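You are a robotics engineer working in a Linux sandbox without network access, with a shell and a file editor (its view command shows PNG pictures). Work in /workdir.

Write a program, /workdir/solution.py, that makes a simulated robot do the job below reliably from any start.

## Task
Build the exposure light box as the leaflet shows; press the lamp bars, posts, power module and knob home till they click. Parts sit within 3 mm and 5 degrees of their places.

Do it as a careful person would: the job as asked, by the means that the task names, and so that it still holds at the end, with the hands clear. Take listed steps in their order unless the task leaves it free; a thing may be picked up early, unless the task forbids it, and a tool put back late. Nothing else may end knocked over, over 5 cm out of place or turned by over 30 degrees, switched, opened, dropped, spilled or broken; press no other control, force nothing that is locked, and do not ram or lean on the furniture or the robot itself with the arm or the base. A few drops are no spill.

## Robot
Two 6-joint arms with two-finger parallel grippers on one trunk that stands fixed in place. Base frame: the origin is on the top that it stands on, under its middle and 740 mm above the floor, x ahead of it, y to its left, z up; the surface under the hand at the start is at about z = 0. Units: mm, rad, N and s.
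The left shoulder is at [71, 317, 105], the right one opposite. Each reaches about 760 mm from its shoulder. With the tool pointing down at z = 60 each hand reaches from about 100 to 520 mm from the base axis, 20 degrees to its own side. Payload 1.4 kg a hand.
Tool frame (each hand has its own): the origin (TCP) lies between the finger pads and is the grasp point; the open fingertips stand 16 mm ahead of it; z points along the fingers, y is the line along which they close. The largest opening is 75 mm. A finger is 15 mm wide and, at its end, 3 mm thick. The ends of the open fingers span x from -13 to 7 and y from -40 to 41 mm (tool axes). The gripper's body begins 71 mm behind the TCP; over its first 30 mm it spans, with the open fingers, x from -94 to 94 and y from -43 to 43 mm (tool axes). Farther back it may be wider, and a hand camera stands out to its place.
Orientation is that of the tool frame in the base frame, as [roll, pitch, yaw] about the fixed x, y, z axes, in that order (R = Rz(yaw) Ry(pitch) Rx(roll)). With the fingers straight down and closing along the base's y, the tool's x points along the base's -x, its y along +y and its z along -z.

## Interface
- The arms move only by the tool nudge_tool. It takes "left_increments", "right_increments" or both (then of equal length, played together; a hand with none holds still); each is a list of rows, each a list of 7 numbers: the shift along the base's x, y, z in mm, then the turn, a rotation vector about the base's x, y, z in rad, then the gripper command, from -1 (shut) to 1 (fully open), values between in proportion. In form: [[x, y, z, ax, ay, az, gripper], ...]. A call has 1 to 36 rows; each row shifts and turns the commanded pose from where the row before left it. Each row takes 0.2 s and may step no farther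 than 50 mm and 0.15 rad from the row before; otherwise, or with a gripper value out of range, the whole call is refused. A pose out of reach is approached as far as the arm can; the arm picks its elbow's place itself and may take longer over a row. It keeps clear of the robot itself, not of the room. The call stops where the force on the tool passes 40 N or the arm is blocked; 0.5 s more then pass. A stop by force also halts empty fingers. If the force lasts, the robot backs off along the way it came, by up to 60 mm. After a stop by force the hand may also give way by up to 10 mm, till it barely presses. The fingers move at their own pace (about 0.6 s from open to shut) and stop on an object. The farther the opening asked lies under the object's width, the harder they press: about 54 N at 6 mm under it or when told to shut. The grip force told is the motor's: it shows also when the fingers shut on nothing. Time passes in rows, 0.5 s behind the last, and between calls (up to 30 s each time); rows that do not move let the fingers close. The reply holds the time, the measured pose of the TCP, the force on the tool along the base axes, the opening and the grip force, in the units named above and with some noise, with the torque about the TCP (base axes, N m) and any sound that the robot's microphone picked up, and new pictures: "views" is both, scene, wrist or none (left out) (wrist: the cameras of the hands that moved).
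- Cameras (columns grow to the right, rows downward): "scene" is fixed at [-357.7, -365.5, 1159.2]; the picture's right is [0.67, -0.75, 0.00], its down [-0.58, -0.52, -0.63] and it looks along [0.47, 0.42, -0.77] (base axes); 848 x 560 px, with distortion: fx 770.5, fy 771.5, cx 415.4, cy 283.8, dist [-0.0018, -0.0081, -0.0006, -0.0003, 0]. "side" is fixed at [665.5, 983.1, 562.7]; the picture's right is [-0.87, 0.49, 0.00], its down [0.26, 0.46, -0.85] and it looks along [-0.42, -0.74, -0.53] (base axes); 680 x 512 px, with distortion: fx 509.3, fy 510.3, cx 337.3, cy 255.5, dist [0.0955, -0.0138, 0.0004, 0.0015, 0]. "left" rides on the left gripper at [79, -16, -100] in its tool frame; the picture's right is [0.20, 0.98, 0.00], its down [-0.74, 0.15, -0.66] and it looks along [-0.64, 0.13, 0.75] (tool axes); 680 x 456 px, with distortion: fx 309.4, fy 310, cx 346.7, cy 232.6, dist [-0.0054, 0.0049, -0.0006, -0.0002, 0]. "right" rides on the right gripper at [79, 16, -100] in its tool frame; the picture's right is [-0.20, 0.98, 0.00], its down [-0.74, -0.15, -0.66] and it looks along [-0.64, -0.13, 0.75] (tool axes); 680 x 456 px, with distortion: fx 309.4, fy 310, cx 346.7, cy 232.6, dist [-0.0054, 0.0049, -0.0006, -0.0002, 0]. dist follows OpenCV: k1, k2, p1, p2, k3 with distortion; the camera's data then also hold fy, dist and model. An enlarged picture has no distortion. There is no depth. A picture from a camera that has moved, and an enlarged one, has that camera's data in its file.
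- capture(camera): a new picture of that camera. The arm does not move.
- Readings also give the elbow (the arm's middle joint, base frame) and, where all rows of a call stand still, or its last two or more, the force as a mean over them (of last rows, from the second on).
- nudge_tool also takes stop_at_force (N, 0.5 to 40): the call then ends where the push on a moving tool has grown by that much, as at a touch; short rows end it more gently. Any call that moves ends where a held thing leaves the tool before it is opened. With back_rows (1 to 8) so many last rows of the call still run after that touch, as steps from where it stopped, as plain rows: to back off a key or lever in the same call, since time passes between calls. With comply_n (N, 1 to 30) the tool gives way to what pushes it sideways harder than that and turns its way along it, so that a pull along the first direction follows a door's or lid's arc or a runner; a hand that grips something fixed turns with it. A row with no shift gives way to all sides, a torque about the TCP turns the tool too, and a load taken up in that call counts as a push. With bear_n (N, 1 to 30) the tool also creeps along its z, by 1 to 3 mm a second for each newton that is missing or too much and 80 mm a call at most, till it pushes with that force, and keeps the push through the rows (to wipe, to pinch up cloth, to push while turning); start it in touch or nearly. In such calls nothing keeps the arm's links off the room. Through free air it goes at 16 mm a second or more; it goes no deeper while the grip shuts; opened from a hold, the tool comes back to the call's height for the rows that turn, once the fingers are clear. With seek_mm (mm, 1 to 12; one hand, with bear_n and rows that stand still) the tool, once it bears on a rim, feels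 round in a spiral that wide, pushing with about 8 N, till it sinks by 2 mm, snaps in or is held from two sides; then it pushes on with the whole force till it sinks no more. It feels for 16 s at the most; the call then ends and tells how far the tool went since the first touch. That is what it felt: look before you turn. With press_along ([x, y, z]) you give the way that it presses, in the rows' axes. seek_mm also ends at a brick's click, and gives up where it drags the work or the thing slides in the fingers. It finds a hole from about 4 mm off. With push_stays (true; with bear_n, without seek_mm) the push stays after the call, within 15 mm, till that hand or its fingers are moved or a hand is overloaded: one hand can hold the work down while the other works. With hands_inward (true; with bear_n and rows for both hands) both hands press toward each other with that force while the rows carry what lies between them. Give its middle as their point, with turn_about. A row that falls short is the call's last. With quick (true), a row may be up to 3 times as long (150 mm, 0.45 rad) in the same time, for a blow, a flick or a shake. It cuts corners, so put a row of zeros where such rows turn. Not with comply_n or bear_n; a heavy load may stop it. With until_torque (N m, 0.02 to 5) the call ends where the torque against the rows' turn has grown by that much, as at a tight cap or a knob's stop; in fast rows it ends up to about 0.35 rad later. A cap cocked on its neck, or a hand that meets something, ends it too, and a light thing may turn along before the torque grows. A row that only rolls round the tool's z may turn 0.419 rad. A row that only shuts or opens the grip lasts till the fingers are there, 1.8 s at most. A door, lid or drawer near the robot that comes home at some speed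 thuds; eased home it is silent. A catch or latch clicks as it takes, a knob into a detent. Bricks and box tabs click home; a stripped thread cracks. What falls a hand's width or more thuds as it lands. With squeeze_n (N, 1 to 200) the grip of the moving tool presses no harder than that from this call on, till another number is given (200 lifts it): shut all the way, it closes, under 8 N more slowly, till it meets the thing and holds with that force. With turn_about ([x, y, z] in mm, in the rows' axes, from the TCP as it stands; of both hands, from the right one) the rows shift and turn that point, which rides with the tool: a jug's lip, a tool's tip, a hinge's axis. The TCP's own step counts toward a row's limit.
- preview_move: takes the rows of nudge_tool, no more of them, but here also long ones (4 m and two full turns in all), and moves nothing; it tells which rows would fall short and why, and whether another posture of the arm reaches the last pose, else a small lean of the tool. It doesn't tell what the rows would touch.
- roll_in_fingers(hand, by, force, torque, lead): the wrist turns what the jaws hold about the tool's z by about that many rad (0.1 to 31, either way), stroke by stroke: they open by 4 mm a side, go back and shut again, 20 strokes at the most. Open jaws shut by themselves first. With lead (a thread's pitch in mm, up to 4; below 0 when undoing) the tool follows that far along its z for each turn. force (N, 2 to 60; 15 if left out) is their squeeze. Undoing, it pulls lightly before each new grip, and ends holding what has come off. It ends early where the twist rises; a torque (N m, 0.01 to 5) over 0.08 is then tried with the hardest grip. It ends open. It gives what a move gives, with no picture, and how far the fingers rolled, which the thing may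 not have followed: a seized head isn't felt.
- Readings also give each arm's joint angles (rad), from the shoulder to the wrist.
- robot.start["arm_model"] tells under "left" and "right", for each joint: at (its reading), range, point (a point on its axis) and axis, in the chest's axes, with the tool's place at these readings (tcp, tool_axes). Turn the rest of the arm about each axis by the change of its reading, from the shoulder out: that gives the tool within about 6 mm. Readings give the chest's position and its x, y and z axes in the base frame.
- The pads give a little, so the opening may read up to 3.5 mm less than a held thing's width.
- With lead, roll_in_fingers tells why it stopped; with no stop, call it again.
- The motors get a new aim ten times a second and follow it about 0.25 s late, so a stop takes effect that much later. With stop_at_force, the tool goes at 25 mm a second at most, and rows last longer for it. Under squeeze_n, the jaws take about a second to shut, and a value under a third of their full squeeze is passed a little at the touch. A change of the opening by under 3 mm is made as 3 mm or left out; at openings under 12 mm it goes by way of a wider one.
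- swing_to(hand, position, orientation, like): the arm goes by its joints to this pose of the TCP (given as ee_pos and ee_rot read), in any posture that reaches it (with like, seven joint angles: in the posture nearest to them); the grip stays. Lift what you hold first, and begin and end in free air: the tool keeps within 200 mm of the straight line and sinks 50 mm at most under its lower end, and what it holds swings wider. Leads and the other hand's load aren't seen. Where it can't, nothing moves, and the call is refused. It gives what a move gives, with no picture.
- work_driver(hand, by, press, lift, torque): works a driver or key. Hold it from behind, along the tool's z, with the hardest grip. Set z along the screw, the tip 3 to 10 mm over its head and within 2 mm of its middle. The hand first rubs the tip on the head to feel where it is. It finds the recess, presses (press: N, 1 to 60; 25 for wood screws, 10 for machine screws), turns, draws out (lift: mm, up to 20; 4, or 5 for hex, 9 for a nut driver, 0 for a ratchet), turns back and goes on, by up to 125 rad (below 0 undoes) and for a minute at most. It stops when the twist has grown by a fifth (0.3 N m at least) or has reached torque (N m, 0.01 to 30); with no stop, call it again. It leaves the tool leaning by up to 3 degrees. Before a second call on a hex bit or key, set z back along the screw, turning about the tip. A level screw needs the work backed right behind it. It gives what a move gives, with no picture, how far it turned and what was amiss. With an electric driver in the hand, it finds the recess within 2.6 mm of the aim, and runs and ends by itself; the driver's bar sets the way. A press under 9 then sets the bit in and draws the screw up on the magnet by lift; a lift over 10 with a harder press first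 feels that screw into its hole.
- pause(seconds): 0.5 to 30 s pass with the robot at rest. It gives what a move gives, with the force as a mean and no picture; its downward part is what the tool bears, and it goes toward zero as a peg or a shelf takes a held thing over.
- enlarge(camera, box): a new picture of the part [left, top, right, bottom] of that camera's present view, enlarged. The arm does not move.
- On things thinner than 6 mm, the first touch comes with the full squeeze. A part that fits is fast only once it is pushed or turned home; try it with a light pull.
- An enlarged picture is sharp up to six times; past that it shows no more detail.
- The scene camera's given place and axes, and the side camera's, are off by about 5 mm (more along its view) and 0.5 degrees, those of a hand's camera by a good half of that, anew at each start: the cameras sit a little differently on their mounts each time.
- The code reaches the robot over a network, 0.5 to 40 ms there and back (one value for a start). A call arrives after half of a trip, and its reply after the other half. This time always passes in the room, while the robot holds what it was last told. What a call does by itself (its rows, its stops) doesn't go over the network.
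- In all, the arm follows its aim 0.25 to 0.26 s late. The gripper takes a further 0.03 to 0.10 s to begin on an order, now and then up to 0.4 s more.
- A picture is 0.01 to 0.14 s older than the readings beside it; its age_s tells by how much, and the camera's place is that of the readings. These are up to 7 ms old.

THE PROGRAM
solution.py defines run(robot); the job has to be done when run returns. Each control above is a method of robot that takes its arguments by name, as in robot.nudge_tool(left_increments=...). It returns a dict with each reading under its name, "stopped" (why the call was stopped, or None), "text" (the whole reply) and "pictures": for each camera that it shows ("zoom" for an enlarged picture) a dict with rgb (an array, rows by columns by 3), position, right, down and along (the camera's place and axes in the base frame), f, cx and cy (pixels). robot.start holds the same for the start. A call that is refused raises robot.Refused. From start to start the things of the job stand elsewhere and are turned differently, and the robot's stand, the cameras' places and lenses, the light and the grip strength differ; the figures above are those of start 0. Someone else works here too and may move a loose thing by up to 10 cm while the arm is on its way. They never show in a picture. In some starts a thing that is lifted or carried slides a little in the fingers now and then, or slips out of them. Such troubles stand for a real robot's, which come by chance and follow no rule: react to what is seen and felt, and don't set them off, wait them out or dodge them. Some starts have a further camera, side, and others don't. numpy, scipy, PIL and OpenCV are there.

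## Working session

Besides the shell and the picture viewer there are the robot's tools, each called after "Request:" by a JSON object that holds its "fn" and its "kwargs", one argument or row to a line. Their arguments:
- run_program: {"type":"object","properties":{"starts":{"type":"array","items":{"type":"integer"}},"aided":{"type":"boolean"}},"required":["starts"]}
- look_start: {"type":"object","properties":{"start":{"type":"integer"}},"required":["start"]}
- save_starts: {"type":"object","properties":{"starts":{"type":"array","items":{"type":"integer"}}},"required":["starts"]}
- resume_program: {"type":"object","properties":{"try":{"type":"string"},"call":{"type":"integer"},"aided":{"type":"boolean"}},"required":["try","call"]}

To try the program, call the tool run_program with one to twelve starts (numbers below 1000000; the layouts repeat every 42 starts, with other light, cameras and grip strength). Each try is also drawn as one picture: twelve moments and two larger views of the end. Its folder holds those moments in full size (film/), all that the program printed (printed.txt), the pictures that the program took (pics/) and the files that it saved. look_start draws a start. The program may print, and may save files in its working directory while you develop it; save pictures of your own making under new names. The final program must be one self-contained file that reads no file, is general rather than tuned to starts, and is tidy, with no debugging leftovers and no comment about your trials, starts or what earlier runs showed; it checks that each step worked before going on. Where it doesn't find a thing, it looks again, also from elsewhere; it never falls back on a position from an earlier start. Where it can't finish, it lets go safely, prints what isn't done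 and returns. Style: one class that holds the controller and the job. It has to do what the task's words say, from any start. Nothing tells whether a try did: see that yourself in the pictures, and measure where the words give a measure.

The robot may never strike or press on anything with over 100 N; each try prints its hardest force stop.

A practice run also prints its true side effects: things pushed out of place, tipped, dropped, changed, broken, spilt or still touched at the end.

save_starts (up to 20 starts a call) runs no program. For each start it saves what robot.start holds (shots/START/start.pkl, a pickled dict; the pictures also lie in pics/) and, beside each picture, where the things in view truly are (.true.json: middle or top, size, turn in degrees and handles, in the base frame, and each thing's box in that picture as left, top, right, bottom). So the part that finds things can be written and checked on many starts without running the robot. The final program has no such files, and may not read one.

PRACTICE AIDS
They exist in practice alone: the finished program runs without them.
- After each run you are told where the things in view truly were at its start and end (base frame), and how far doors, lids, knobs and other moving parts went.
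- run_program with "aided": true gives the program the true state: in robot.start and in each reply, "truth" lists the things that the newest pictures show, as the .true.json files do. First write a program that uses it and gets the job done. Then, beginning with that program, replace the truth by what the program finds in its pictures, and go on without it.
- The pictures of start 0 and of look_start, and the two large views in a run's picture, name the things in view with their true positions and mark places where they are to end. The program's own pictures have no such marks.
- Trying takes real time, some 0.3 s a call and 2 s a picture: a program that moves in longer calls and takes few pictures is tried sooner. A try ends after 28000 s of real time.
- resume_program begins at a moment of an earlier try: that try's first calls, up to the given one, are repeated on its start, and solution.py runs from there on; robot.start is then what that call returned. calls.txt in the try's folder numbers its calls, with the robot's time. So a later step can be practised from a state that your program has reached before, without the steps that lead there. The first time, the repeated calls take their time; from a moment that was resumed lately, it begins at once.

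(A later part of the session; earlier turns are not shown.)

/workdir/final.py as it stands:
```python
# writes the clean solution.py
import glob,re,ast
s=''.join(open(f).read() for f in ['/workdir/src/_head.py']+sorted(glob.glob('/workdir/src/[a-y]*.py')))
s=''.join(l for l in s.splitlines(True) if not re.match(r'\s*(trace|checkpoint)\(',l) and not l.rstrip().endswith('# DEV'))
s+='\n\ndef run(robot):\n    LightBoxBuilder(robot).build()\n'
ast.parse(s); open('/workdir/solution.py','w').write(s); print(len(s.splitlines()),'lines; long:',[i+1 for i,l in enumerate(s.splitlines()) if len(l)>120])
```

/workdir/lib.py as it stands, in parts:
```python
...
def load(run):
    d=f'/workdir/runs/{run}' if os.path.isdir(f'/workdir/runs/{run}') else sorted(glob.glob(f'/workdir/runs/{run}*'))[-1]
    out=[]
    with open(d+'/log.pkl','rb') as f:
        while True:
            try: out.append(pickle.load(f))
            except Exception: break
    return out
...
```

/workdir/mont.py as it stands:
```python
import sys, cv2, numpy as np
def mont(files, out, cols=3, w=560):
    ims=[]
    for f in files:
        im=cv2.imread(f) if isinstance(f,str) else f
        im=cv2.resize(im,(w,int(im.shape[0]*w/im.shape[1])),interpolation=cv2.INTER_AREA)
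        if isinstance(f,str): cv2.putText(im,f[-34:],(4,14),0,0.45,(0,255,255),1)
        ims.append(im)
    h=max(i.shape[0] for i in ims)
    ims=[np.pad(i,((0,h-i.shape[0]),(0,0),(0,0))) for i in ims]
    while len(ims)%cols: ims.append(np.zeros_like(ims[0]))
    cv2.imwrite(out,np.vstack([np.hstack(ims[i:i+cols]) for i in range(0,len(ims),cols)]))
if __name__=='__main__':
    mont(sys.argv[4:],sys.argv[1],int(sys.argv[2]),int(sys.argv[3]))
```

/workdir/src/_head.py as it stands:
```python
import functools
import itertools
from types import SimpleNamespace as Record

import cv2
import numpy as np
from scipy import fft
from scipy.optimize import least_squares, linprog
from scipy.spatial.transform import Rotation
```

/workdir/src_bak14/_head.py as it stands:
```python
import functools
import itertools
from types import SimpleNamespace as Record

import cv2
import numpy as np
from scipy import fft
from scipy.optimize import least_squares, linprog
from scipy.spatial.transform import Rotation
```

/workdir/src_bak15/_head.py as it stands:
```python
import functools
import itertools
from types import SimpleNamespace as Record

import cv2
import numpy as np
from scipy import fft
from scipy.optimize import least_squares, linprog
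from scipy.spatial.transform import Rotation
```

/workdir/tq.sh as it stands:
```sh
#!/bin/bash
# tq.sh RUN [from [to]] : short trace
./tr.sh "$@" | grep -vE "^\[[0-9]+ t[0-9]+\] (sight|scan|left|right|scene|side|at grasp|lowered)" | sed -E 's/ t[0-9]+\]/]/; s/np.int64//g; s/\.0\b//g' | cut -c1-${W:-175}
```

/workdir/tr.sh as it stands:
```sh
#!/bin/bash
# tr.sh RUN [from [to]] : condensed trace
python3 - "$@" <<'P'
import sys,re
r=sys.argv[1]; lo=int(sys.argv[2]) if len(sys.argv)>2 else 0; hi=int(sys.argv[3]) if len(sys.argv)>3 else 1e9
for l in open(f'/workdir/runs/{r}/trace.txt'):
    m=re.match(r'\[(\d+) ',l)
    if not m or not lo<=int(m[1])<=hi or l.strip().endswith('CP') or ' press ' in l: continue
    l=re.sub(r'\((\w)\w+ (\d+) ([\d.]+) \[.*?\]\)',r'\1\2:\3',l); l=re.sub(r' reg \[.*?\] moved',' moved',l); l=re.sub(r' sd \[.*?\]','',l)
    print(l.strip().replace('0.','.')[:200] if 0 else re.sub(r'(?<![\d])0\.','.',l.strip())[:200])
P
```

```bash
cd /workdir && W=170 ./tq.sh 050_start182 392 600 | grep -vE "PULL|press" | head -70
```

```text
[392] SEATED power module True [-.3 0 .3 -.2 0 -.1]
[392] plan timer knob 10.94 [(left [148 -241 14] 17 8.1 [0 0 0]) (left [-561 -227 15] 20 7.9 6.4) (left [-561 -227 15] 52 1.9 6.4) (left [70 -120 46] 40 3.9 )]
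[392] travel: no clear way for the left arm
[395] inspect timer knob [14 -10 -10 -8 -10 2] .8 .99 [l84:.81] moved [-2.1 -.7 -.6 -1.2 0 -.7] true ([-.8 -1.9 -1] 5.6 86)
[408] make out timer knob 5 [(.34 -22 [148 -251 11]) (.41 -10 [148 -251 13]) (.78 28 [148 -254 14]) (.58 8 [147 -254 15]) (.41 -10 [147 -252 16]) (.27 0 [208 -372.
[418] make out timer knob 4 [(.25 -37 [147 -255 11]) (.24 -46 [147 -255 10]) (.69 26 [147 -252 15]) (.3 -29 [147 -250 15]) (.26 -33 [152 -255 16]) (.23 -47 [144 -2
[428] way up [40 -38 -33 -41 -38 -8] [array([-.23  .72  .66]) array([.67 .69 .27]) array([-.62  .76  .2 ]) array([-.23  .74 -.64])]
[428] study [26 0 -8 -26 -33 -29 -46 -47 -37 15 -37 -26 -33 -20 -1 0 0 0 0 0 0 -6 -7 -5 -6 -5 -9] .8 .98 [l85:.97 l77:.82 r64:.75 s27:.31] [-.    1.    .09] true ([.1 -4.
[428] plan timer knob 10.33 [(left [147 -244 14] 15 8.2 [0 0 0]) (left [89 -285 14] 20 7.9 5.9) (left [89 -285 14] 50 6.9 5.9) (left [70 -120 46] 40 3.9 )]
[430] inspect timer knob [17] .86 .99 [l84:.87] moved [-1.7 .9 -.6 -.7 0 .2] true ([-1.6 -3.6 -1.1] 5.4 86)
[430] plan timer knob 10.04 [(left [145 -243 13] 14 7.8 [0 0 0]) (left [207 -170 24] 20 7.9 5.9) (left [207 -170 24] 50 6.9 5.9) (left [70 -120 46] 40 3.9 )]
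[439] shut 28.8 [-3.7 2.2 -.7 .1 .5 -]
[443] hold 28.8 [.83 .82 .82] .99 [l71:.84] moved [.1 .5 -.8 .9 .1 -.4] true ([-3.6 -.8 -2.6] -2 86)
[443] plan timer knob 8.22 [(left [226 -75 24] 19 8.9 5.8) (left [226 -75 24] 50 6.9 5.8) (left [70 -120 46] 40 3.9 )]
[450] plan timer knob 1.98 [(left [225 -76 24] 50 6.9 [0 0 0]) (left [70 -120 46] 40 3.9 )]
[454] inspect timer knob [24 -18 -17 -18 -23 3] .75 .99 [l82:.78 s46:.69 s42:.79] moved [3 -2.3 -1.1 -1.8 .9 -2.2] true ([-.3 -3.5 -1.3] 5 86)
[466] make out timer knob 5 [(.3 -25 [223 -87 24]) (.77 30 [221 -88 24]) (.29 -31 [221 -86 20]) (.6 13 [222 -87 24]) (.33 -21 [222 -89 26]) (.28 -30 [222 -86 21.
[478] make out timer knob 5 [(.29 -33 [224 -87 23]) (.29 -40 [224 -87 23]) (.82 49 [222 -88 24]) (.7 30 [222 -88 24]) (.27 -42 [223 -85 20]) (.71 32 [221 -88 24.
[488] way up [51 -39 -14 -37 -47 10] [array([.14 .6  .79]) array([.55 .81 .23]) array([-.53  .83  .2 ]) array([ .45  .63 -.63])]
[488] study [49 32 30 0 -7 -14 -40 -42 -33 48 -47 -35 -36 -31 -1] .67 1 [r80:.96 r83:.77 l68:.18 s46:.74] [.04 1.   .08] true ([-1.8 -4.3 -.2] 5.5 86)
[488] plan timer knob 1.94 [(left [227 -79 23] 46 6.6 [0 0 0]) (left [70 -120 46] 40 3.9 )]
[492] inspect timer knob [28] .8 .99 [l80:.86 s46:.77 s44:.75] moved [1 .3 -.5 -.7 .3 -.4] true ([-.8 -4 -.6] 5.1 86)
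[492] plan timer knob 1.95 [(left [228 -79 23] 45 6.2 [0 0 0]) (left [70 -120 46] 40 3.9 )]
[504] shut 28.4 [1.5 2.6 -.7 .2 -.1 -.3]
[510] hold 28.4 [.86] .99 [r74:.95 l48:.81 s28:.72] moved [-1.8 -4.2 .9 1 -.9 .8] true ([-1.7 -4.4 .1] -6.9 87)
[510] plan timer knob 8.55 [(left [305 -208 24] 49 6.5 6) (left [305 -208 24] 50 6.9 6) (left [70 -120 46] 40 3.9 )]
[517] plan timer knob 1.97 [(left [305 -208 23] 50 6.9 [0 0 0]) (left [70 -120 46] 40 3.9 )]
[520] inspect timer knob [15 -8 -13 -10 -5 -3] .83 .99 [l82:.84] moved [3.5 1.7 -.2 .1 1.1 -.4] true ([-1.9 -3.9 -.5] 3.7 86)
[533] make out timer knob 5 [(.4 -8 [304 -209 20]) (.75 19 [303 -209 22]) (.6 7 [304 -210 22]) (.77 20 [303 -208 21]) (.32 -13 [300 -213 25]) (.36 -12 [300 -209 
[543] make out timer knob 4 [(.45 -7 [303 -205 24]) (.83 45 [303 -205 24]) (.3 -32 [302 -204 20]) (.41 -11 [302 -206 25]) (.23 -12 [326 -241 5]) (.16 -25 [283 -18
[552] way up [48 -22 -46 -53 -40 10] [array([-.08 -.51  .85]) array([ .27 -.96  .1 ]) array([-.76 -.64  .08]) array([-.16 -.78 -.6 ])]
[552] study [45 -7 -12 -12 -11 -15 -16 -25 -32 24 -20 -26 -36 -19 3 -11 -15 -19 -11 -12 -8 25 -31 -17 -24 -21 -13] .84 .99 [r89:.96 l84:.81 r78:.74] [-.04 -1.    .08] tru
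[552] plan timer knob 1.95 [(left [312 -205 23] 46 6.2 [0 0 0]) (left [70 -120 46] 40 3.9 )]
[555] inspect timer knob [13] .79 .97 [l82:.83 s3:0] moved [.4 -.6 0 -.1 -.1 -.1] true ([1.8 -3.5 -.5] 4.9 86)
[555] plan timer knob 1.96 [(left [313 -206 23] 46 6.2 [0 0 0]) (left [70 -120 46] 40 3.9 )]
[566] shut 28.8 [-1.9 -1.1 .7 0  .2]
[572] hold 28.8 [.86] .99 [r94:.9 l49:.8] moved [1.5 1.1 -1.6 -.1 -.4 .3] true ([1.2 -1 -.4] 6.7 85)
[572] plan timer knob .66 [(left [70 -120 46] 40 5.4 )]
[579] hold 28.8 [.64 .65 .64] .99 [l51:.5 r41:.75 s26:.71 s18:.81] moved [3 -5.7 1.8 -.1 -.5 .5] true ([-.9 -7.1 -.5] -4.3 1)
[586] hold 28.8 [.67 .65 .65] .99 [l52:.5 r40:.79 s24:.73 s17:.84] moved [.3 -.4 .2 -.8 -.2 -.1] true ([-1.3 -7.2 .3] -3.7 1)
[588] land 0 [.6 .1 -6.4 0 -.1 -.2] 6.42 [ .5 -1.1  1. ]
```

```bash
cd /workdir && python3 final.py && cp solution.py solution_final_v3.py && rm -rf src_bak15 && cp -r src src_bak15; diff solution_final_v2.py solution.py; python3 -m pyflakes solution.py 2>&1 | head
```

```text
2523 lines; long: []
1157c1157
<         self.heard, self.headroom, self.in_work = '', 0, None
---
>         self.fast, self.popped, self.headroom, self.in_work = 0, 0, 0, None
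1184c1184,1189
<         self.heard += str(reply.get('heard', ''))
---
>         self.listen(reply)
> 
>     def listen(self, reply):
>         """Keeps count of the parts that are fast: a catch snaps as it takes, and pops if it lets go."""
>         sounds = str(reply.get('heard', ''))
>         self.fast += sounds.count('snap') - sounds.count('pop')
1400c1405
<         self.heard += str(reply.get('heard', ''))
---
>         self.listen(reply)
2359,2360c2364,2365
<     def press(self, arm):
<         """Pushes down ever harder, as far as the arm can, till a click is heard. Tells whether it was."""
---
>     def press(self, arm, before):
>         """Pushes down ever harder, as far as the arm can, till more parts are fast than before."""
2363c2368
<             if 'snap' in self.heard:
---
>             if self.fast > before:
2371d2375
<         return 'snap' in self.heard
2386a2391
>         before = self.fast
2388c2393
<         clicked = self.press(arm)
---
>         self.press(arm, before)
2391c2396
<         return clicked
---
>         return self.fast > before
2395c2400
<         part, sort, self.heard = arm.part, arm.part.kind, ''
---
>         part, sort, before = arm.part, arm.part.kind, self.fast
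2404c2409
<                 self.press(arm)
---
>                 self.press(arm, before)
2406c2411
<         fit, clicked = self.sight(arm, part, learn=True), 'snap' in self.heard
---
>         fit, clicked = self.sight(arm, part, learn=True), self.fast > before
2483a2489,2497
>     def refasten(self):
>         """Presses the fitted parts anew, the nearest to the last one first, while any has popped out of its catch."""
>         fitted, last = [p for p in self.parts if p.kind.clicks and p.seat is not None], self.in_work
>         distance = lambda part: body_distance(carry(part.pose, part.kind.skin), 0, [(last.pose, last.kind.hull)], 300.0)
>         for part in sorted(fitted, key=distance):
>             if self.fast + self.popped < len(fitted):
>                 self.persist(2, self.tamp, part)
>         self.popped = max(len(fitted) - self.fast, 0)
> 
2498a2513
>             self.refasten()
2503c2518,2519
<         print('Not fitted: ' + ', '.join(sort.name for sort, _ in steps) if steps else 'The light box is built.')
---
>         undone = [sort.name for sort, _ in steps] + ['a part that popped out of its catch'] * self.popped
>         print('Not fitted: ' + ', '.join(undone) if undone else 'The light box is built.')
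python3.13: No module named pyflakes
```

Request:
{"fn": "run_program", "kwargs": {
  "starts": [228,229,230,231,232,233]
}}

```text
start 228: the simulator could not run this start; take another

start 229: the simulator could not run this start; take another

start 230: the simulator could not run this start; take another

start 231: the simulator could not run this start; take another

start 232: the simulator could not run this start; take another

start 233: the simulator could not run this start; take another
```

```bash
cd /workdir; df -h /workdir /tmp | cat; free -m; ps aux --sort=-rss | head -8 | cut -c1-200; ls runs | tail -8; ls -la runs/051* 2>/dev/null | head -20; du -sh runs; python3 -c "import solution; print('imports', callable(solution.run))"
```

```text
Filesystem      Size  Used Avail Use% Mounted on
/dev/vda        252G   31G   51G  38% /
/dev/vda        252G   31G   51G  38% /
               total        used        free      shared  buff/cache   available
Mem:            3984         422        3420          13         437        3561
Swap:              0           0           0
USER       PID %CPU %MEM    VSZ   RSS TTY      STAT START   TIME COMMAND
root         1  0.8  0.3  67772 15584 ?        S<Ll Jan03  11:09 /process_api --firecracker-init --addr 0.0.0.0:2024 --max-ws-buffer-size 32768 --block-local-connections --log-vsock-port 5002 --contro
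agent    21945  0.0  0.1   7112  4236 ?        R    18:43   0:00 ps aux --sort=-rss
agent      746  0.0  0.0   6160  3628 ?        Ss   Jan03   0:01 bash /dev/fd/3
agent    21938  0.0  0.0   6160  3388 ?        S    18:43   0:00 bash /dev/fd/3
agent    21947  0.0  0.0   7696  3368 ?        S    18:43   0:00 cut -c1-200
agent    21946  0.0  0.0   7696  3224 ?        S    18:43   0:00 head -8
048_start218
049_start218
050_start180
050_start181
050_start182
050_start183
050_start184
050_start185
29G	runs
imports True
```

Request:
{"fn": "run_program", "kwargs": {
  "starts": [234,235,236,237,238,239]
}}

```text
start 234: the program ran to its end; ended at 1327 s after 1061 calls; force stops 0; side effects: none; picture: runs/052_start234/film.png
truly, at the start (base frame, mm): short wall middle [224.0, -4.0, 41.0], turned -83.0 degrees; short wall middle [258.0, 0.0, 41.0], turned -83.0 degrees; long wall middle [292.0, 4.0, 41.0], turned -83.0 degrees; long wall middle [326.0, 8.0, 41.0], turned -83.0 degrees; glass top middle [443.0, 22.0, 17.0], turned -83.0 degrees; pressure lid middle [525.0, -517.0, 28.0], turned -83.0 degrees; lamp bar middle [120.0, -562.0, 8.0], turned -167.0 degrees; lamp bar middle [335.0, -535.0, 17.0], turned -83.0 degrees; lamp bar middle [378.0, -529.0, 17.0], turned -83.0 degrees; lamp bar middle [422.0, -524.0, 17.0], turned -83.0 degrees; corner post middle [341.0, -680.0, 52.0], turned -83.0 degrees; corner post middle [395.0, -673.0, 52.0], turned -83.0 degrees; corner post middle [450.0, -667.0, 52.0], turned -83.0 degrees; corner post middle [505.0, -660.0, 52.0], turned -83.0 degrees; power module middle [118.0, -148.0, 12.0], turned -95.0 degrees; timer knob middle [185.0, -470.0, 10.0], turned 93.0 degrees
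truly, at the end (base frame, mm): short wall middle [457.0, -162.0, 63.0], turned -173.0 degrees; short wall middle [482.0, -371.0, 63.0], turned -173.0 degrees; long wall middle [550.0, -256.0, 63.0], turned -83.0 degrees; long wall middle [391.0, -275.0, 63.0], turned 97.0 degrees; glass top middle [470.0, -266.0, 101.0], turned -83.0 degrees; pressure lid middle [469.0, -267.0, 118.0], turned -83.0 degrees; lamp bar middle [523.0, -260.0, 36.0], turned -83.0 degrees; lamp bar middle [452.0, -269.0, 36.0], turned -83.0 degrees; lamp bar middle [488.0, -264.0, 36.0], turned -83.0 degrees; lamp bar middle [416.0, -273.0, 36.0], turned 97.0 degrees; corner post middle [536.0, -153.0, 62.0], turned 7.0 degrees; corner post middle [562.0, -361.0, 62.0], turned 7.0 degrees; corner post middle [378.0, -172.0, 62.0], turned 7.0 degrees; corner post middle [403.0, -380.0, 62.0], turned 7.0 degrees; power module middle [344.0, -226.0, 38.0], turned 97.0 degrees; timer knob middle [359.0, -350.0, 44.0], turned 91.0 degrees
Mishap: the lamp bar is not where it was
The light box is built.

start 235: the program ran to its end; ended at 1360 s after 1097 calls; force stops 0; side effects: none; picture: runs/052_start235/film.png
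truly, at the start (base frame, mm): short wall middle [522.0, 569.0, 41.0], turned -123.0 degrees; short wall middle [551.0, 551.0, 41.0], turned -123.0 degrees; long wall middle [579.0, 532.0, 41.0], turned -123.0 degrees; long wall middle [608.0, 513.0, 41.0], turned -123.0 degrees; glass top middle [706.0, 448.0, 17.0], turned -123.0 degrees; pressure lid middle [421.0, -16.0, 28.0], turned -123.0 degrees; lamp bar middle [162.0, 92.0, 15.0], turned -82.0 degrees; lamp bar middle [264.0, 93.0, 17.0], turned -123.0 degrees; lamp bar middle [301.0, 69.0, 17.0], turned -123.0 degrees; lamp bar middle [141.0, -104.0, 8.0], turned 138.0 degrees; corner post middle [175.0, -22.0, 52.0], turned -123.0 degrees; corner post middle [221.0, -52.0, 52.0], turned -123.0 degrees; corner post middle [267.0, -82.0, 52.0], turned -123.0 degrees; corner post middle [312.0, -113.0, 52.0], turned -123.0 degrees; power module middle [395.0, 583.0, 12.0], turned -111.0 degrees; timer knob middle [339.0, 259.0, 19.0], turned -123.0 degrees
truly, at the end (base frame, mm): short wall middle [598.0, 299.0, 63.0], turned 147.0 degrees; short wall middle [483.0, 123.0, 63.0], turned 147.0 degrees; long wall middle [607.0, 166.0, 63.0], turned -123.0 degrees; long wall middle [473.0, 254.0, 63.0], turned -123.0 degrees; glass top middle [541.0, 211.0, 101.0], turned -123.0 degrees; pressure lid middle [541.0, 212.0, 118.0], turned -123.0 degrees; lamp bar middle [525.0, 221.0, 36.0], turned -124.0 degrees; lamp bar middle [585.0, 181.0, 36.0], turned 57.0 degrees; lamp bar middle [555.0, 201.0, 36.0], turned 56.0 degrees; lamp bar middle [495.0, 240.0, 36.0], turned 57.0 degrees; corner post middle [665.0, 254.0, 62.0], turned -37.0 degrees; corner post middle [549.0, 79.0, 62.0], turned -124.0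 degrees; corner post middle [531.0, 342.0, 62.0], turned -123.0 degrees; corner post middle [416.0, 167.0, 62.0], turned -124.0 degrees; power module middle [470.0, 323.0, 38.0], turned -123.0 degrees; timer knob middle [401.0, 218.0, 44.0], turned -127.0 degrees
Mishap: the corner post did not go home
The light box is built.

start 236: the program ran to its end; ended at 1290 s after 998 calls; force stops 0; side effects: none; picture: runs/052_start236/film.png
truly, at the start (base frame, mm): short wall middle [242.0, 477.0, 41.0], turned -91.0 degrees; short wall middle [276.0, 476.0, 41.0], turned -91.0 degrees; long wall middle [310.0, 476.0, 41.0], turned -91.0 degrees; long wall middle [344.0, 475.0, 41.0], turned -91.0 degrees; glass top middle [462.0, 472.0, 17.0], turned -91.0 degrees; pressure lid middle [466.0, -73.0, 28.0], turned -91.0 degrees; lamp bar middle [231.0, -63.0, 17.0], turned -91.0 degrees; lamp bar middle [108.0, -104.0, 8.0], turned -82.0 degrees; lamp bar middle [323.0, -29.0, 17.0], turned -89.0 degrees; lamp bar middle [363.0, -66.0, 17.0], turned -91.0 degrees; corner post middle [260.0, -208.0, 52.0], turned -91.0 degrees; corner post middle [315.0, -210.0, 52.0], turned -91.0 degrees; corner post middle [370.0, -211.0, 52.0], turned -91.0 degrees; corner post middle [425.0, -212.0, 52.0], turned -91.0 degrees; power module middle [253.0, 242.0, 21.0], turned -91.0 degrees; timer knob middle [160.0, 20.0, 10.0], turned 135.0 degrees
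truly, at the end (base frame, mm): short wall middle [449.0, 288.0, 63.0], turned 179.0 degrees; short wall middle [444.0, 78.0, 63.0], turned 178.0 degrees; long wall middle [528.0, 181.0, 63.0], turned 89.0 degrees; long wall middle [367.0, 185.0, 63.0], turned 89.0 degrees; glass top middle [447.0, 183.0, 101.0], turned -91.0 degrees; pressure lid middle [447.0, 181.0, 118.0], turned -91.0 degrees; lamp bar middle [501.0, 181.0, 36.0], turned 88.0 degrees; lamp bar middle [393.0, 184.0, 36.0], turned -91.0 degrees; lamp bar middle [465.0, 182.0, 36.0], turned -92.0 degrees; lamp bar middle [429.0, 183.0, 36.0], turned -92.0 degrees; corner post middle [529.0, 285.0, 62.0], turned -2.0 degrees; corner post middle [524.0, 75.0, 62.0], turned -1.0 degrees; corner post middle [370.0, 289.0, 62.0], turned -2.0 degrees; corner post middle [364.0, 79.0, 62.0], turned -2.0 degrees; power module middle [328.0, 240.0, 38.0], turned -91.0 degrees; timer knob middle [325.0, 115.0, 44.0], turned -161.0 degrees
The light box is built.

start 237: the program ran to its end; ended at 1392 s after 1040 calls; force stops 0; side effects: none; picture: runs/052_start237/film.png
truly, at the start (base frame, mm): short wall middle [248.0, 553.0, 41.0], turned -93.0 degrees; short wall middle [282.0, 551.0, 41.0], turned -93.0 degrees; long wall middle [316.0, 550.0, 41.0], turned -93.0 degrees; long wall middle [350.0, 548.0, 41.0], turned -93.0 degrees; glass top middle [502.0, 612.0, 17.0], turned 5.0 degrees; pressure lid middle [459.0, -3.0, 28.0], turned -93.0 degrees; lamp bar middle [170.0, -106.0, 14.0], turned 123.0 degrees; lamp bar middle [269.0, 12.0, 17.0], turned -93.0 degrees; lamp bar middle [518.0, -135.0, 17.0], turned -178.0 degrees; lamp bar middle [356.0, 7.0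, 17.0], turned -93.0 degrees; corner post middle [250.0, -133.0, 52.0], turned -93.0 degrees; corner post middle [305.0, -135.0, 52.0], turned -93.0 degrees; corner post middle [360.0, -138.0, 52.0], turned -93.0 degrees; corner post middle [415.0, -141.0, 52.0], turned -93.0 degrees; power module middle [138.0, 111.0, 12.0], turned -95.0 degrees; timer knob middle [248.0, 193.0, 19.0], turned -93.0 degrees
truly, at the end (base frame, mm): short wall middle [450.0, 359.0, 63.0], turned 177.0 degrees; short wall middle [442.0, 149.0, 63.0], turned 177.0 degrees; long wall middle [526.0, 250.0, 63.0], turned 87.0 degrees; long wall middle [366.0, 258.0, 63.0], turned 87.0 degrees; glass top middle [447.0, 254.0, 101.0], turned -93.0 degrees; pressure lid middle [446.0, 253.0, 118.0], turned -93.0 degrees; lamp bar middle [428.0, 254.0, 36.0], turned 87.0 degrees; lamp bar middle [464.0, 253.0, 36.0], turned 87.0 degrees; lamp bar middle [392.0, 256.0, 36.0], turned 87.0 degrees; lamp bar middle [500.0, 251.0, 36.0], turned 87.0 degrees; corner post middle [531.0, 355.0, 62.0], turned -3.0 degrees; corner post middle [521.0, 145.0, 62.0], turned -3.0 degrees; corner post middle [371.0, 362.0, 62.0], turned -3.0 degrees; corner post middle [361.0, 152.0, 62.0], turned -3.0 degrees; power module middle [329.0, 314.0, 38.0], turned -93.0 degrees; timer knob middle [323.0, 189.0, 44.0], turned -88.0 degrees
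Mishap: the lamp bar is not where it was
The light box is built.

start 238: the program ran to its end; ended at 1468 s after 1006 calls; force stops 0; side effects: none; picture: runs/052_start238/film.png
truly, at the start (base frame, mm): short wall middle [252.0, 664.0, 41.0], turned -94.0 degrees; short wall middle [286.0, 662.0, 41.0], turned -94.0 degrees; long wall middle [320.0, 660.0, 41.0], turned -94.0 degrees; long wall middle [354.0, 657.0, 41.0], turned -94.0 degrees; glass top middle [472.0, 650.0, 17.0], turned -94.0 degrees; pressure lid middle [456.0, 105.0, 28.0], turned -94.0 degrees; lamp bar middle [354.0, -111.0, 14.0], turned -48.0 degrees; lamp bar middle [208.0, -88.0, 8.0], turned 6.0 degrees; lamp bar middle [91.0, 130.0, 8.0], turned 64.0 degrees; lamp bar middle [353.0, 116.0, 17.0], turned -94.0 degrees; corner post middle [245.0, -22.0, 52.0], turned -94.0 degrees; corner post middle [300.0, -26.0, 52.0], turned -94.0 degrees; corner post middle [355.0, -29.0, 52.0], turned -94.0 degrees; corner post middle [410.0, -32.0, 52.0], turned -94.0 degrees; power module middle [119.0, 583.0, 12.0], turned 166.0 degrees; timer knob middle [171.0, 160.0, 10.0], turned -99.0 degrees
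truly, at the end (base frame, mm): short wall middle [452.0, 467.0, 63.0], turned 176.0 degrees; short wall middle [440.0, 257.0, 63.0], turned 177.0 degrees; long wall middle [526.0, 357.0, 63.0], turned -93.0 degrees; long wall middle [366.0, 367.0, 63.0], turned -93.0 degrees; glass top middle [446.0, 362.0, 101.0], turned -94.0 degrees; pressure lid middle [446.0, 362.0, 118.0], turned 87.0 degrees; lamp bar middle [428.0, 362.0, 36.0], turned 86.0 degrees; lamp bar middle [392.0, 365.0, 36.0], turned 87.0 degrees; lamp bar middle [464.0, 360.0, 36.0], turned -93.0 degrees; lamp bar middle [500.0, 358.0, 36.0], turned -93.0 degrees; corner post middle [533.0, 461.0, 62.0], turned -4.0 degrees; corner post middle [520.0, 252.0, 62.0], turned -4.0 degrees; corner post middle [373.0, 471.0, 62.0], turned -94.0 degrees; corner post middle [360.0, 261.0, 62.0], turned -94.0 degrees; power module middle [330.0, 424.0, 38.0], turned -94.0 degrees; timer knob middle [322.0, 299.0, 44.0], turned -80.0 degrees
The light box is built.

start 239: the program ran to its end; ended at 1251 s after 933 calls; force stops 0; side effects: none; picture: runs/052_start239/film.png
truly, at the start (base frame, mm): short wall middle [199.0, 567.0, 41.0], turned -88.0 degrees; short wall middle [233.0, 568.0, 41.0], turned -88.0 degrees; long wall middle [267.0, 569.0, 41.0], turned -88.0 degrees; long wall middle [301.0, 570.0, 41.0], turned -88.0 degrees; glass top middle [419.0, 573.0, 17.0], turned -88.0 degrees; pressure lid middle [451.0, 29.0, 28.0], turned -88.0 degrees; lamp bar middle [341.0, 63.0, 17.0], turned -91.0 degrees; lamp bar middle [260.0, 28.0, 17.0], turned -88.0 degrees; lamp bar middle [308.0, -186.0, 14.0], turned 153.0 degrees; lamp bar middle [128.0, -59.0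, 8.0], turned -124.0 degrees; corner post middle [253.0, -117.0, 52.0], turned -88.0 degrees; corner post middle [308.0, -115.0, 52.0], turned -88.0 degrees; corner post middle [363.0, -114.0, 52.0], turned -88.0 degrees; corner post middle [418.0, -112.0, 52.0], turned -88.0 degrees; power module middle [223.0, 332.0, 21.0], turned -88.0 degrees; timer knob middle [55.0, 129.0, 10.0], turned -145.0 degrees
truly, at the end (base frame, mm): short wall middle [416.0, 389.0, 63.0], turned -178.0 degrees; short wall middle [422.0, 178.0, 63.0], turned -178.0 degrees; long wall middle [500.0, 286.0, 63.0], turned -88.0 degrees; long wall middle [339.0, 281.0, 63.0], turned 92.0 degrees; glass top middle [420.0, 283.0, 101.0], turned -88.0 degrees; pressure lid middle [420.0, 283.0, 118.0], turned -88.0 degrees; lamp bar middle [437.0, 284.0, 36.0], turned 92.0 degrees; lamp bar middle [473.0, 285.0, 36.0], turned 91.0 degrees; lamp bar middle [365.0, 282.0, 36.0], turned 92.0 degrees; lamp bar middle [401.0, 283.0, 36.0], turned -88.0 degrees; corner post middle [496.0, 390.0, 62.0], turned 0.0 degrees; corner post middle [336.0, 386.0, 62.0], turned 1.0 degrees; corner post middle [342.0, 176.0, 62.0], turned 1.0 degrees; power module middle [298.0, 335.0, 38.0], turned -89.0 degrees; timer knob middle [301.0, 210.0, 44.0], turned 143.0 degrees; light box parts board middle [354.0, 281.0, 14.0], turned -88.0 degrees
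The light box is built.
```

```bash
cd /workdir && cmp solution.py solution_final_v3.py && echo same; cat > ends.txt <<'E'
234: short wall middle [457.0, -162.0, 63.0], turned -173.0 degrees; short wall middle [482.0, -371.0, 63.0], turned -173.0 degrees; long wall middle [550.0, -256.0, 63.0], turned -83.0 degrees; long wall middle [391.0, -275.0, 63.0], turned 97.0 degrees; glass top middle [470.0, -266.0, 101.0], turned -83.0 degrees; pressure lid middle [469.0, -267.0, 118.0], turned -83.0 degrees; lamp bar middle [523.0, -260.0, 36.0], turned -83.0 degrees; lamp bar middle [452.0, -269.0, 36.0], turned -83.0 degrees; lamp bar middle [488.0, -264.0, 36.0], turned -83.0 degrees; lamp bar middle [416.0, -273.0, 36.0], turned 97.0 degrees; corner post middle [536.0, -153.0, 62.0], turned 7.0 degrees; corner post middle [562.0, -361.0, 62.0], turned 7.0 degrees; corner post middle [378.0, -172.0, 62.0], turned 7.0 degrees; corner post middle [403.0, -380.0, 62.0], turned 7.0 degrees; power module middle [344.0, -226.0, 38.0], turned 97.0 degrees; timer knob middle [359.0, -350.0, 44.0], turned 91.0 degrees
235: short wall middle [598.0, 299.0, 63.0], turned 147.0 degrees; short wall middle [483.0, 123.0, 63.0], turned 147.0 degrees; long wall middle [607.0, 166.0, 63.0], turned -123.0 degrees; long wall middle [473.0, 254.0, 63.0], turned -123.0 degrees; glass top middle [541.0, 211.0, 101.0], turned -123.0 degrees; pressure lid middle [541.0, 212.0, 118.0], turned -123.0 degrees; lamp bar middle [525.0, 221.0, 36.0], turned -124.0 degrees; lamp bar middle [585.0, 181.0, 36.0], turned 57.0 degrees; lamp bar middle [555.0, 201.0, 36.0], turned 56.0 degrees; lamp bar middle [495.0, 240.0, 36.0], turned 57.0 degrees; corner post middle [665.0, 254.0, 62.0], turned -37.0 degrees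; corner post middle [549.0, 79.0, 62.0], turned -124.0 degrees; corner post middle [531.0, 342.0, 62.0], turned -123.0 degrees; corner post middle [416.0, 167.0, 62.0], turned -124.0 degrees; power module middle [470.0, 323.0, 38.0], turned -123.0 degrees; timer knob middle [401.0, 218.0, 44.0], turned -127.0 degrees
236: short wall middle [449.0, 288.0, 63.0], turned 179.0 degrees; short wall middle [444.0, 78.0, 63.0], turned 178.0 degrees; long wall middle [528.0, 181.0, 63.0], turned 89.0 degrees; long wall middle [367.0, 185.0, 63.0], turned 89.0 degrees; glass top middle [447.0, 183.0, 101.0], turned -91.0 degrees; pressure lid middle [447.0, 181.0, 118.0], turned -91.0 degrees; lamp bar middle [501.0, 181.0, 36.0], turned 88.0 degrees; lamp bar middle [393.0, 184.0, 36.0], turned -91.0 degrees; lamp bar middle [465.0, 182.0, 36.0], turned -92.0 degrees; lamp bar middle [429.0, 183.0, 36.0], turned -92.0 degrees; corner post middle [529.0, 285.0, 62.0], turned -2.0 degrees; corner post middle [524.0, 75.0, 62.0], turned -1.0 degrees; corner post middle [370.0, 289.0, 62.0], turned -2.0 degrees; corner post middle [364.0, 79.0, 62.0], turned -2.0 degrees; power module middle [328.0, 240.0, 38.0], turned -91.0 degrees; timer knob middle [325.0, 115.0, 44.0], turned -161.0 degrees
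237: short wall middle [450.0, 359.0, 63.0], turned 177.0 degrees; short wall middle [442.0, 149.0, 63.0], turned 177.0 degrees; long wall middle [526.0, 250.0, 63.0], turned 87.0 degrees; long wall middle [366.0, 258.0, 63.0], turned 87.0 degrees; glass top middle [447.0, 254.0, 101.0], turned -93.0 degrees; pressure lid middle [446.0, 253.0, 118.0], turned -93.0 degrees; lamp bar middle [428.0, 254.0, 36.0], turned 87.0 degrees; lamp bar middle [464.0, 253.0, 36.0], turned 87.0 degrees; lamp bar middle [392.0, 256.0, 36.0], turned 87.0 degrees; lamp bar middle [500.0, 251.0, 36.0], turned 87.0 degrees; corner post middle [531.0, 355.0, 62.0], turned -3.0 degrees; corner post middle [521.0, 145.0, 62.0], turned -3.0 degrees; corner post middle [371.0, 362.0, 62.0], turned -3.0 degrees; corner post middle [361.0, 152.0, 62.0], turned -3.0 degrees; power module middle [329.0, 314.0, 38.0], turned -93.0 degrees; timer knob middle [323.0, 189.0, 44.0], turned -88.0 degrees
238: short wall middle [452.0, 467.0, 63.0], turned 176.0 degrees; short wall middle [440.0, 257.0, 63.0], turned 177.0 degrees; long wall middle [526.0, 357.0, 63.0], turned -93.0 degrees; long wall middle [366.0, 367.0, 63.0], turned -93.0 degrees; glass top middle [446.0, 362.0, 101.0], turned -94.0 degrees; pressure lid middle [446.0, 362.0, 118.0], turned 87.0 degrees; lamp bar middle [428.0, 362.0, 36.0], turned 86.0 degrees; lamp bar middle [392.0, 365.0, 36.0], turned 87.0 degrees; lamp bar middle [464.0, 360.0, 36.0], turned -93.0 degrees; lamp bar middle [500.0, 358.0, 36.0], turned -93.0 degrees; corner post middle [533.0, 461.0, 62.0], turned -4.0 degrees; corner post middle [520.0, 252.0, 62.0], turned -4.0 degrees; corner post middle [373.0, 471.0, 62.0], turned -94.0 degrees; corner post middle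 [360.0, 261.0, 62.0], turned -94.0 degrees; power module middle [330.0, 424.0, 38.0], turned -94.0 degrees; timer knob middle [322.0, 299.0, 44.0], turned -80.0 degrees
239: short wall middle [416.0, 389.0, 63.0], turned -178.0 degrees; short wall middle [422.0, 178.0, 63.0], turned -178.0 degrees; long wall middle [500.0, 286.0, 63.0], turned -88.0 degrees; long wall middle [339.0, 281.0, 63.0], turned 92.0 degrees; glass top middle [420.0, 283.0, 101.0], turned -88.0 degrees; pressure lid middle [420.0, 283.0, 118.0], turned -88.0 degrees; lamp bar middle [437.0, 284.0, 36.0], turned 92.0 degrees; lamp bar middle [473.0, 285.0, 36.0], turned 91.0 degrees; lamp bar middle [365.0, 282.0, 36.0], turned 92.0 degrees; lamp bar middle [401.0, 283.0, 36.0], turned -88.0 degrees; corner post middle [496.0, 390.0, 62.0], turned 0.0 degrees; corner post middle [336.0, 386.0, 62.0], turned 1.0 degrees; corner post middle [342.0, 176.0, 62.0], turned 1.0 degrees; power module middle [298.0, 335.0, 38.0], turned -89.0 degrees; timer knob middle [301.0, 210.0, 44.0], turned 143.0 degrees
E
python3 tends.py; ls runs/052_start239/film runs/052_start235/film; python3 - <<'E'
import pickle
# true height of a post before and after its click
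f=open('/workdir/runs/050_start184/log.pkl','rb'); last=None
while True:
    try: n,name,kw,r,dt=pickle.load(f)
    except Exception: break
    if isinstance(r,dict) and n in (540,700,890,915,930): print(n,[(t['centre']) for t in r.get('truth') or [] if t['name']=='corner post'])
E
python3 mont.py m1.png 2 800 runs/052_start239/film/{08,09,10,11}_*.png
```

```text
same
234 16 parts, 16 seats; worst 1.4 mm (long wall), 0.1 deg
235 16 parts, 16 seats; worst 1.7 mm (pressure lid), 3.6 deg
236 16 parts, 16 seats; worst 1.7 mm (long wall), 0.5 deg
237 16 parts, 16 seats; worst 1.2 mm (short wall), 0.4 deg
238 16 parts, 16 seats; worst 1.4 mm (short wall), 0.5 deg
239 15 parts, 15 seats; worst 1.4 mm (long wall), 1.6 deg
runs/052_start235/film:
00_0s.png
01_40s.png
02_87s.png
03_168s.png
04_240s.png
05_333s.png
06_458s.png
07_638s.png
08_830s.png
09_1024s.png
10_1196s.png
11_1360s.png

runs/052_start239/film:
00_0s.png
01_40s.png
02_82s.png
03_128s.png
04_212s.png
05_302s.png
06_421s.png
07_585s.png
08_809s.png
09_946s.png
10_1105s.png
11_1251s.png
540 [[509.0, 349.0, 63.0], [287.0, -146.0, 52.0], [342.0, -147.0, 52.0], [397.0, -149.0, 52.0]]
700 [[509.0, 349.0, 63.0], [503.0, 139.0, 62.0], [349.0, 353.0, 62.0], [343.0, 144.0, 62.0]]
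890 [[509.0, 349.0, 63.0], [503.0, 139.0, 62.0], [349.0, 353.0, 62.0], [343.0, 144.0, 62.0]]
915 [[509.0, 349.0, 62.0], [503.0, 139.0, 62.0], [349.0, 353.0, 62.0], [343.0, 144.0, 62.0]]
930 [[509.0, 349.0, 62.0], [503.0, 139.0, 62.0], [349.0, 353.0, 62.0], [343.0, 144.0, 62.0]]
```

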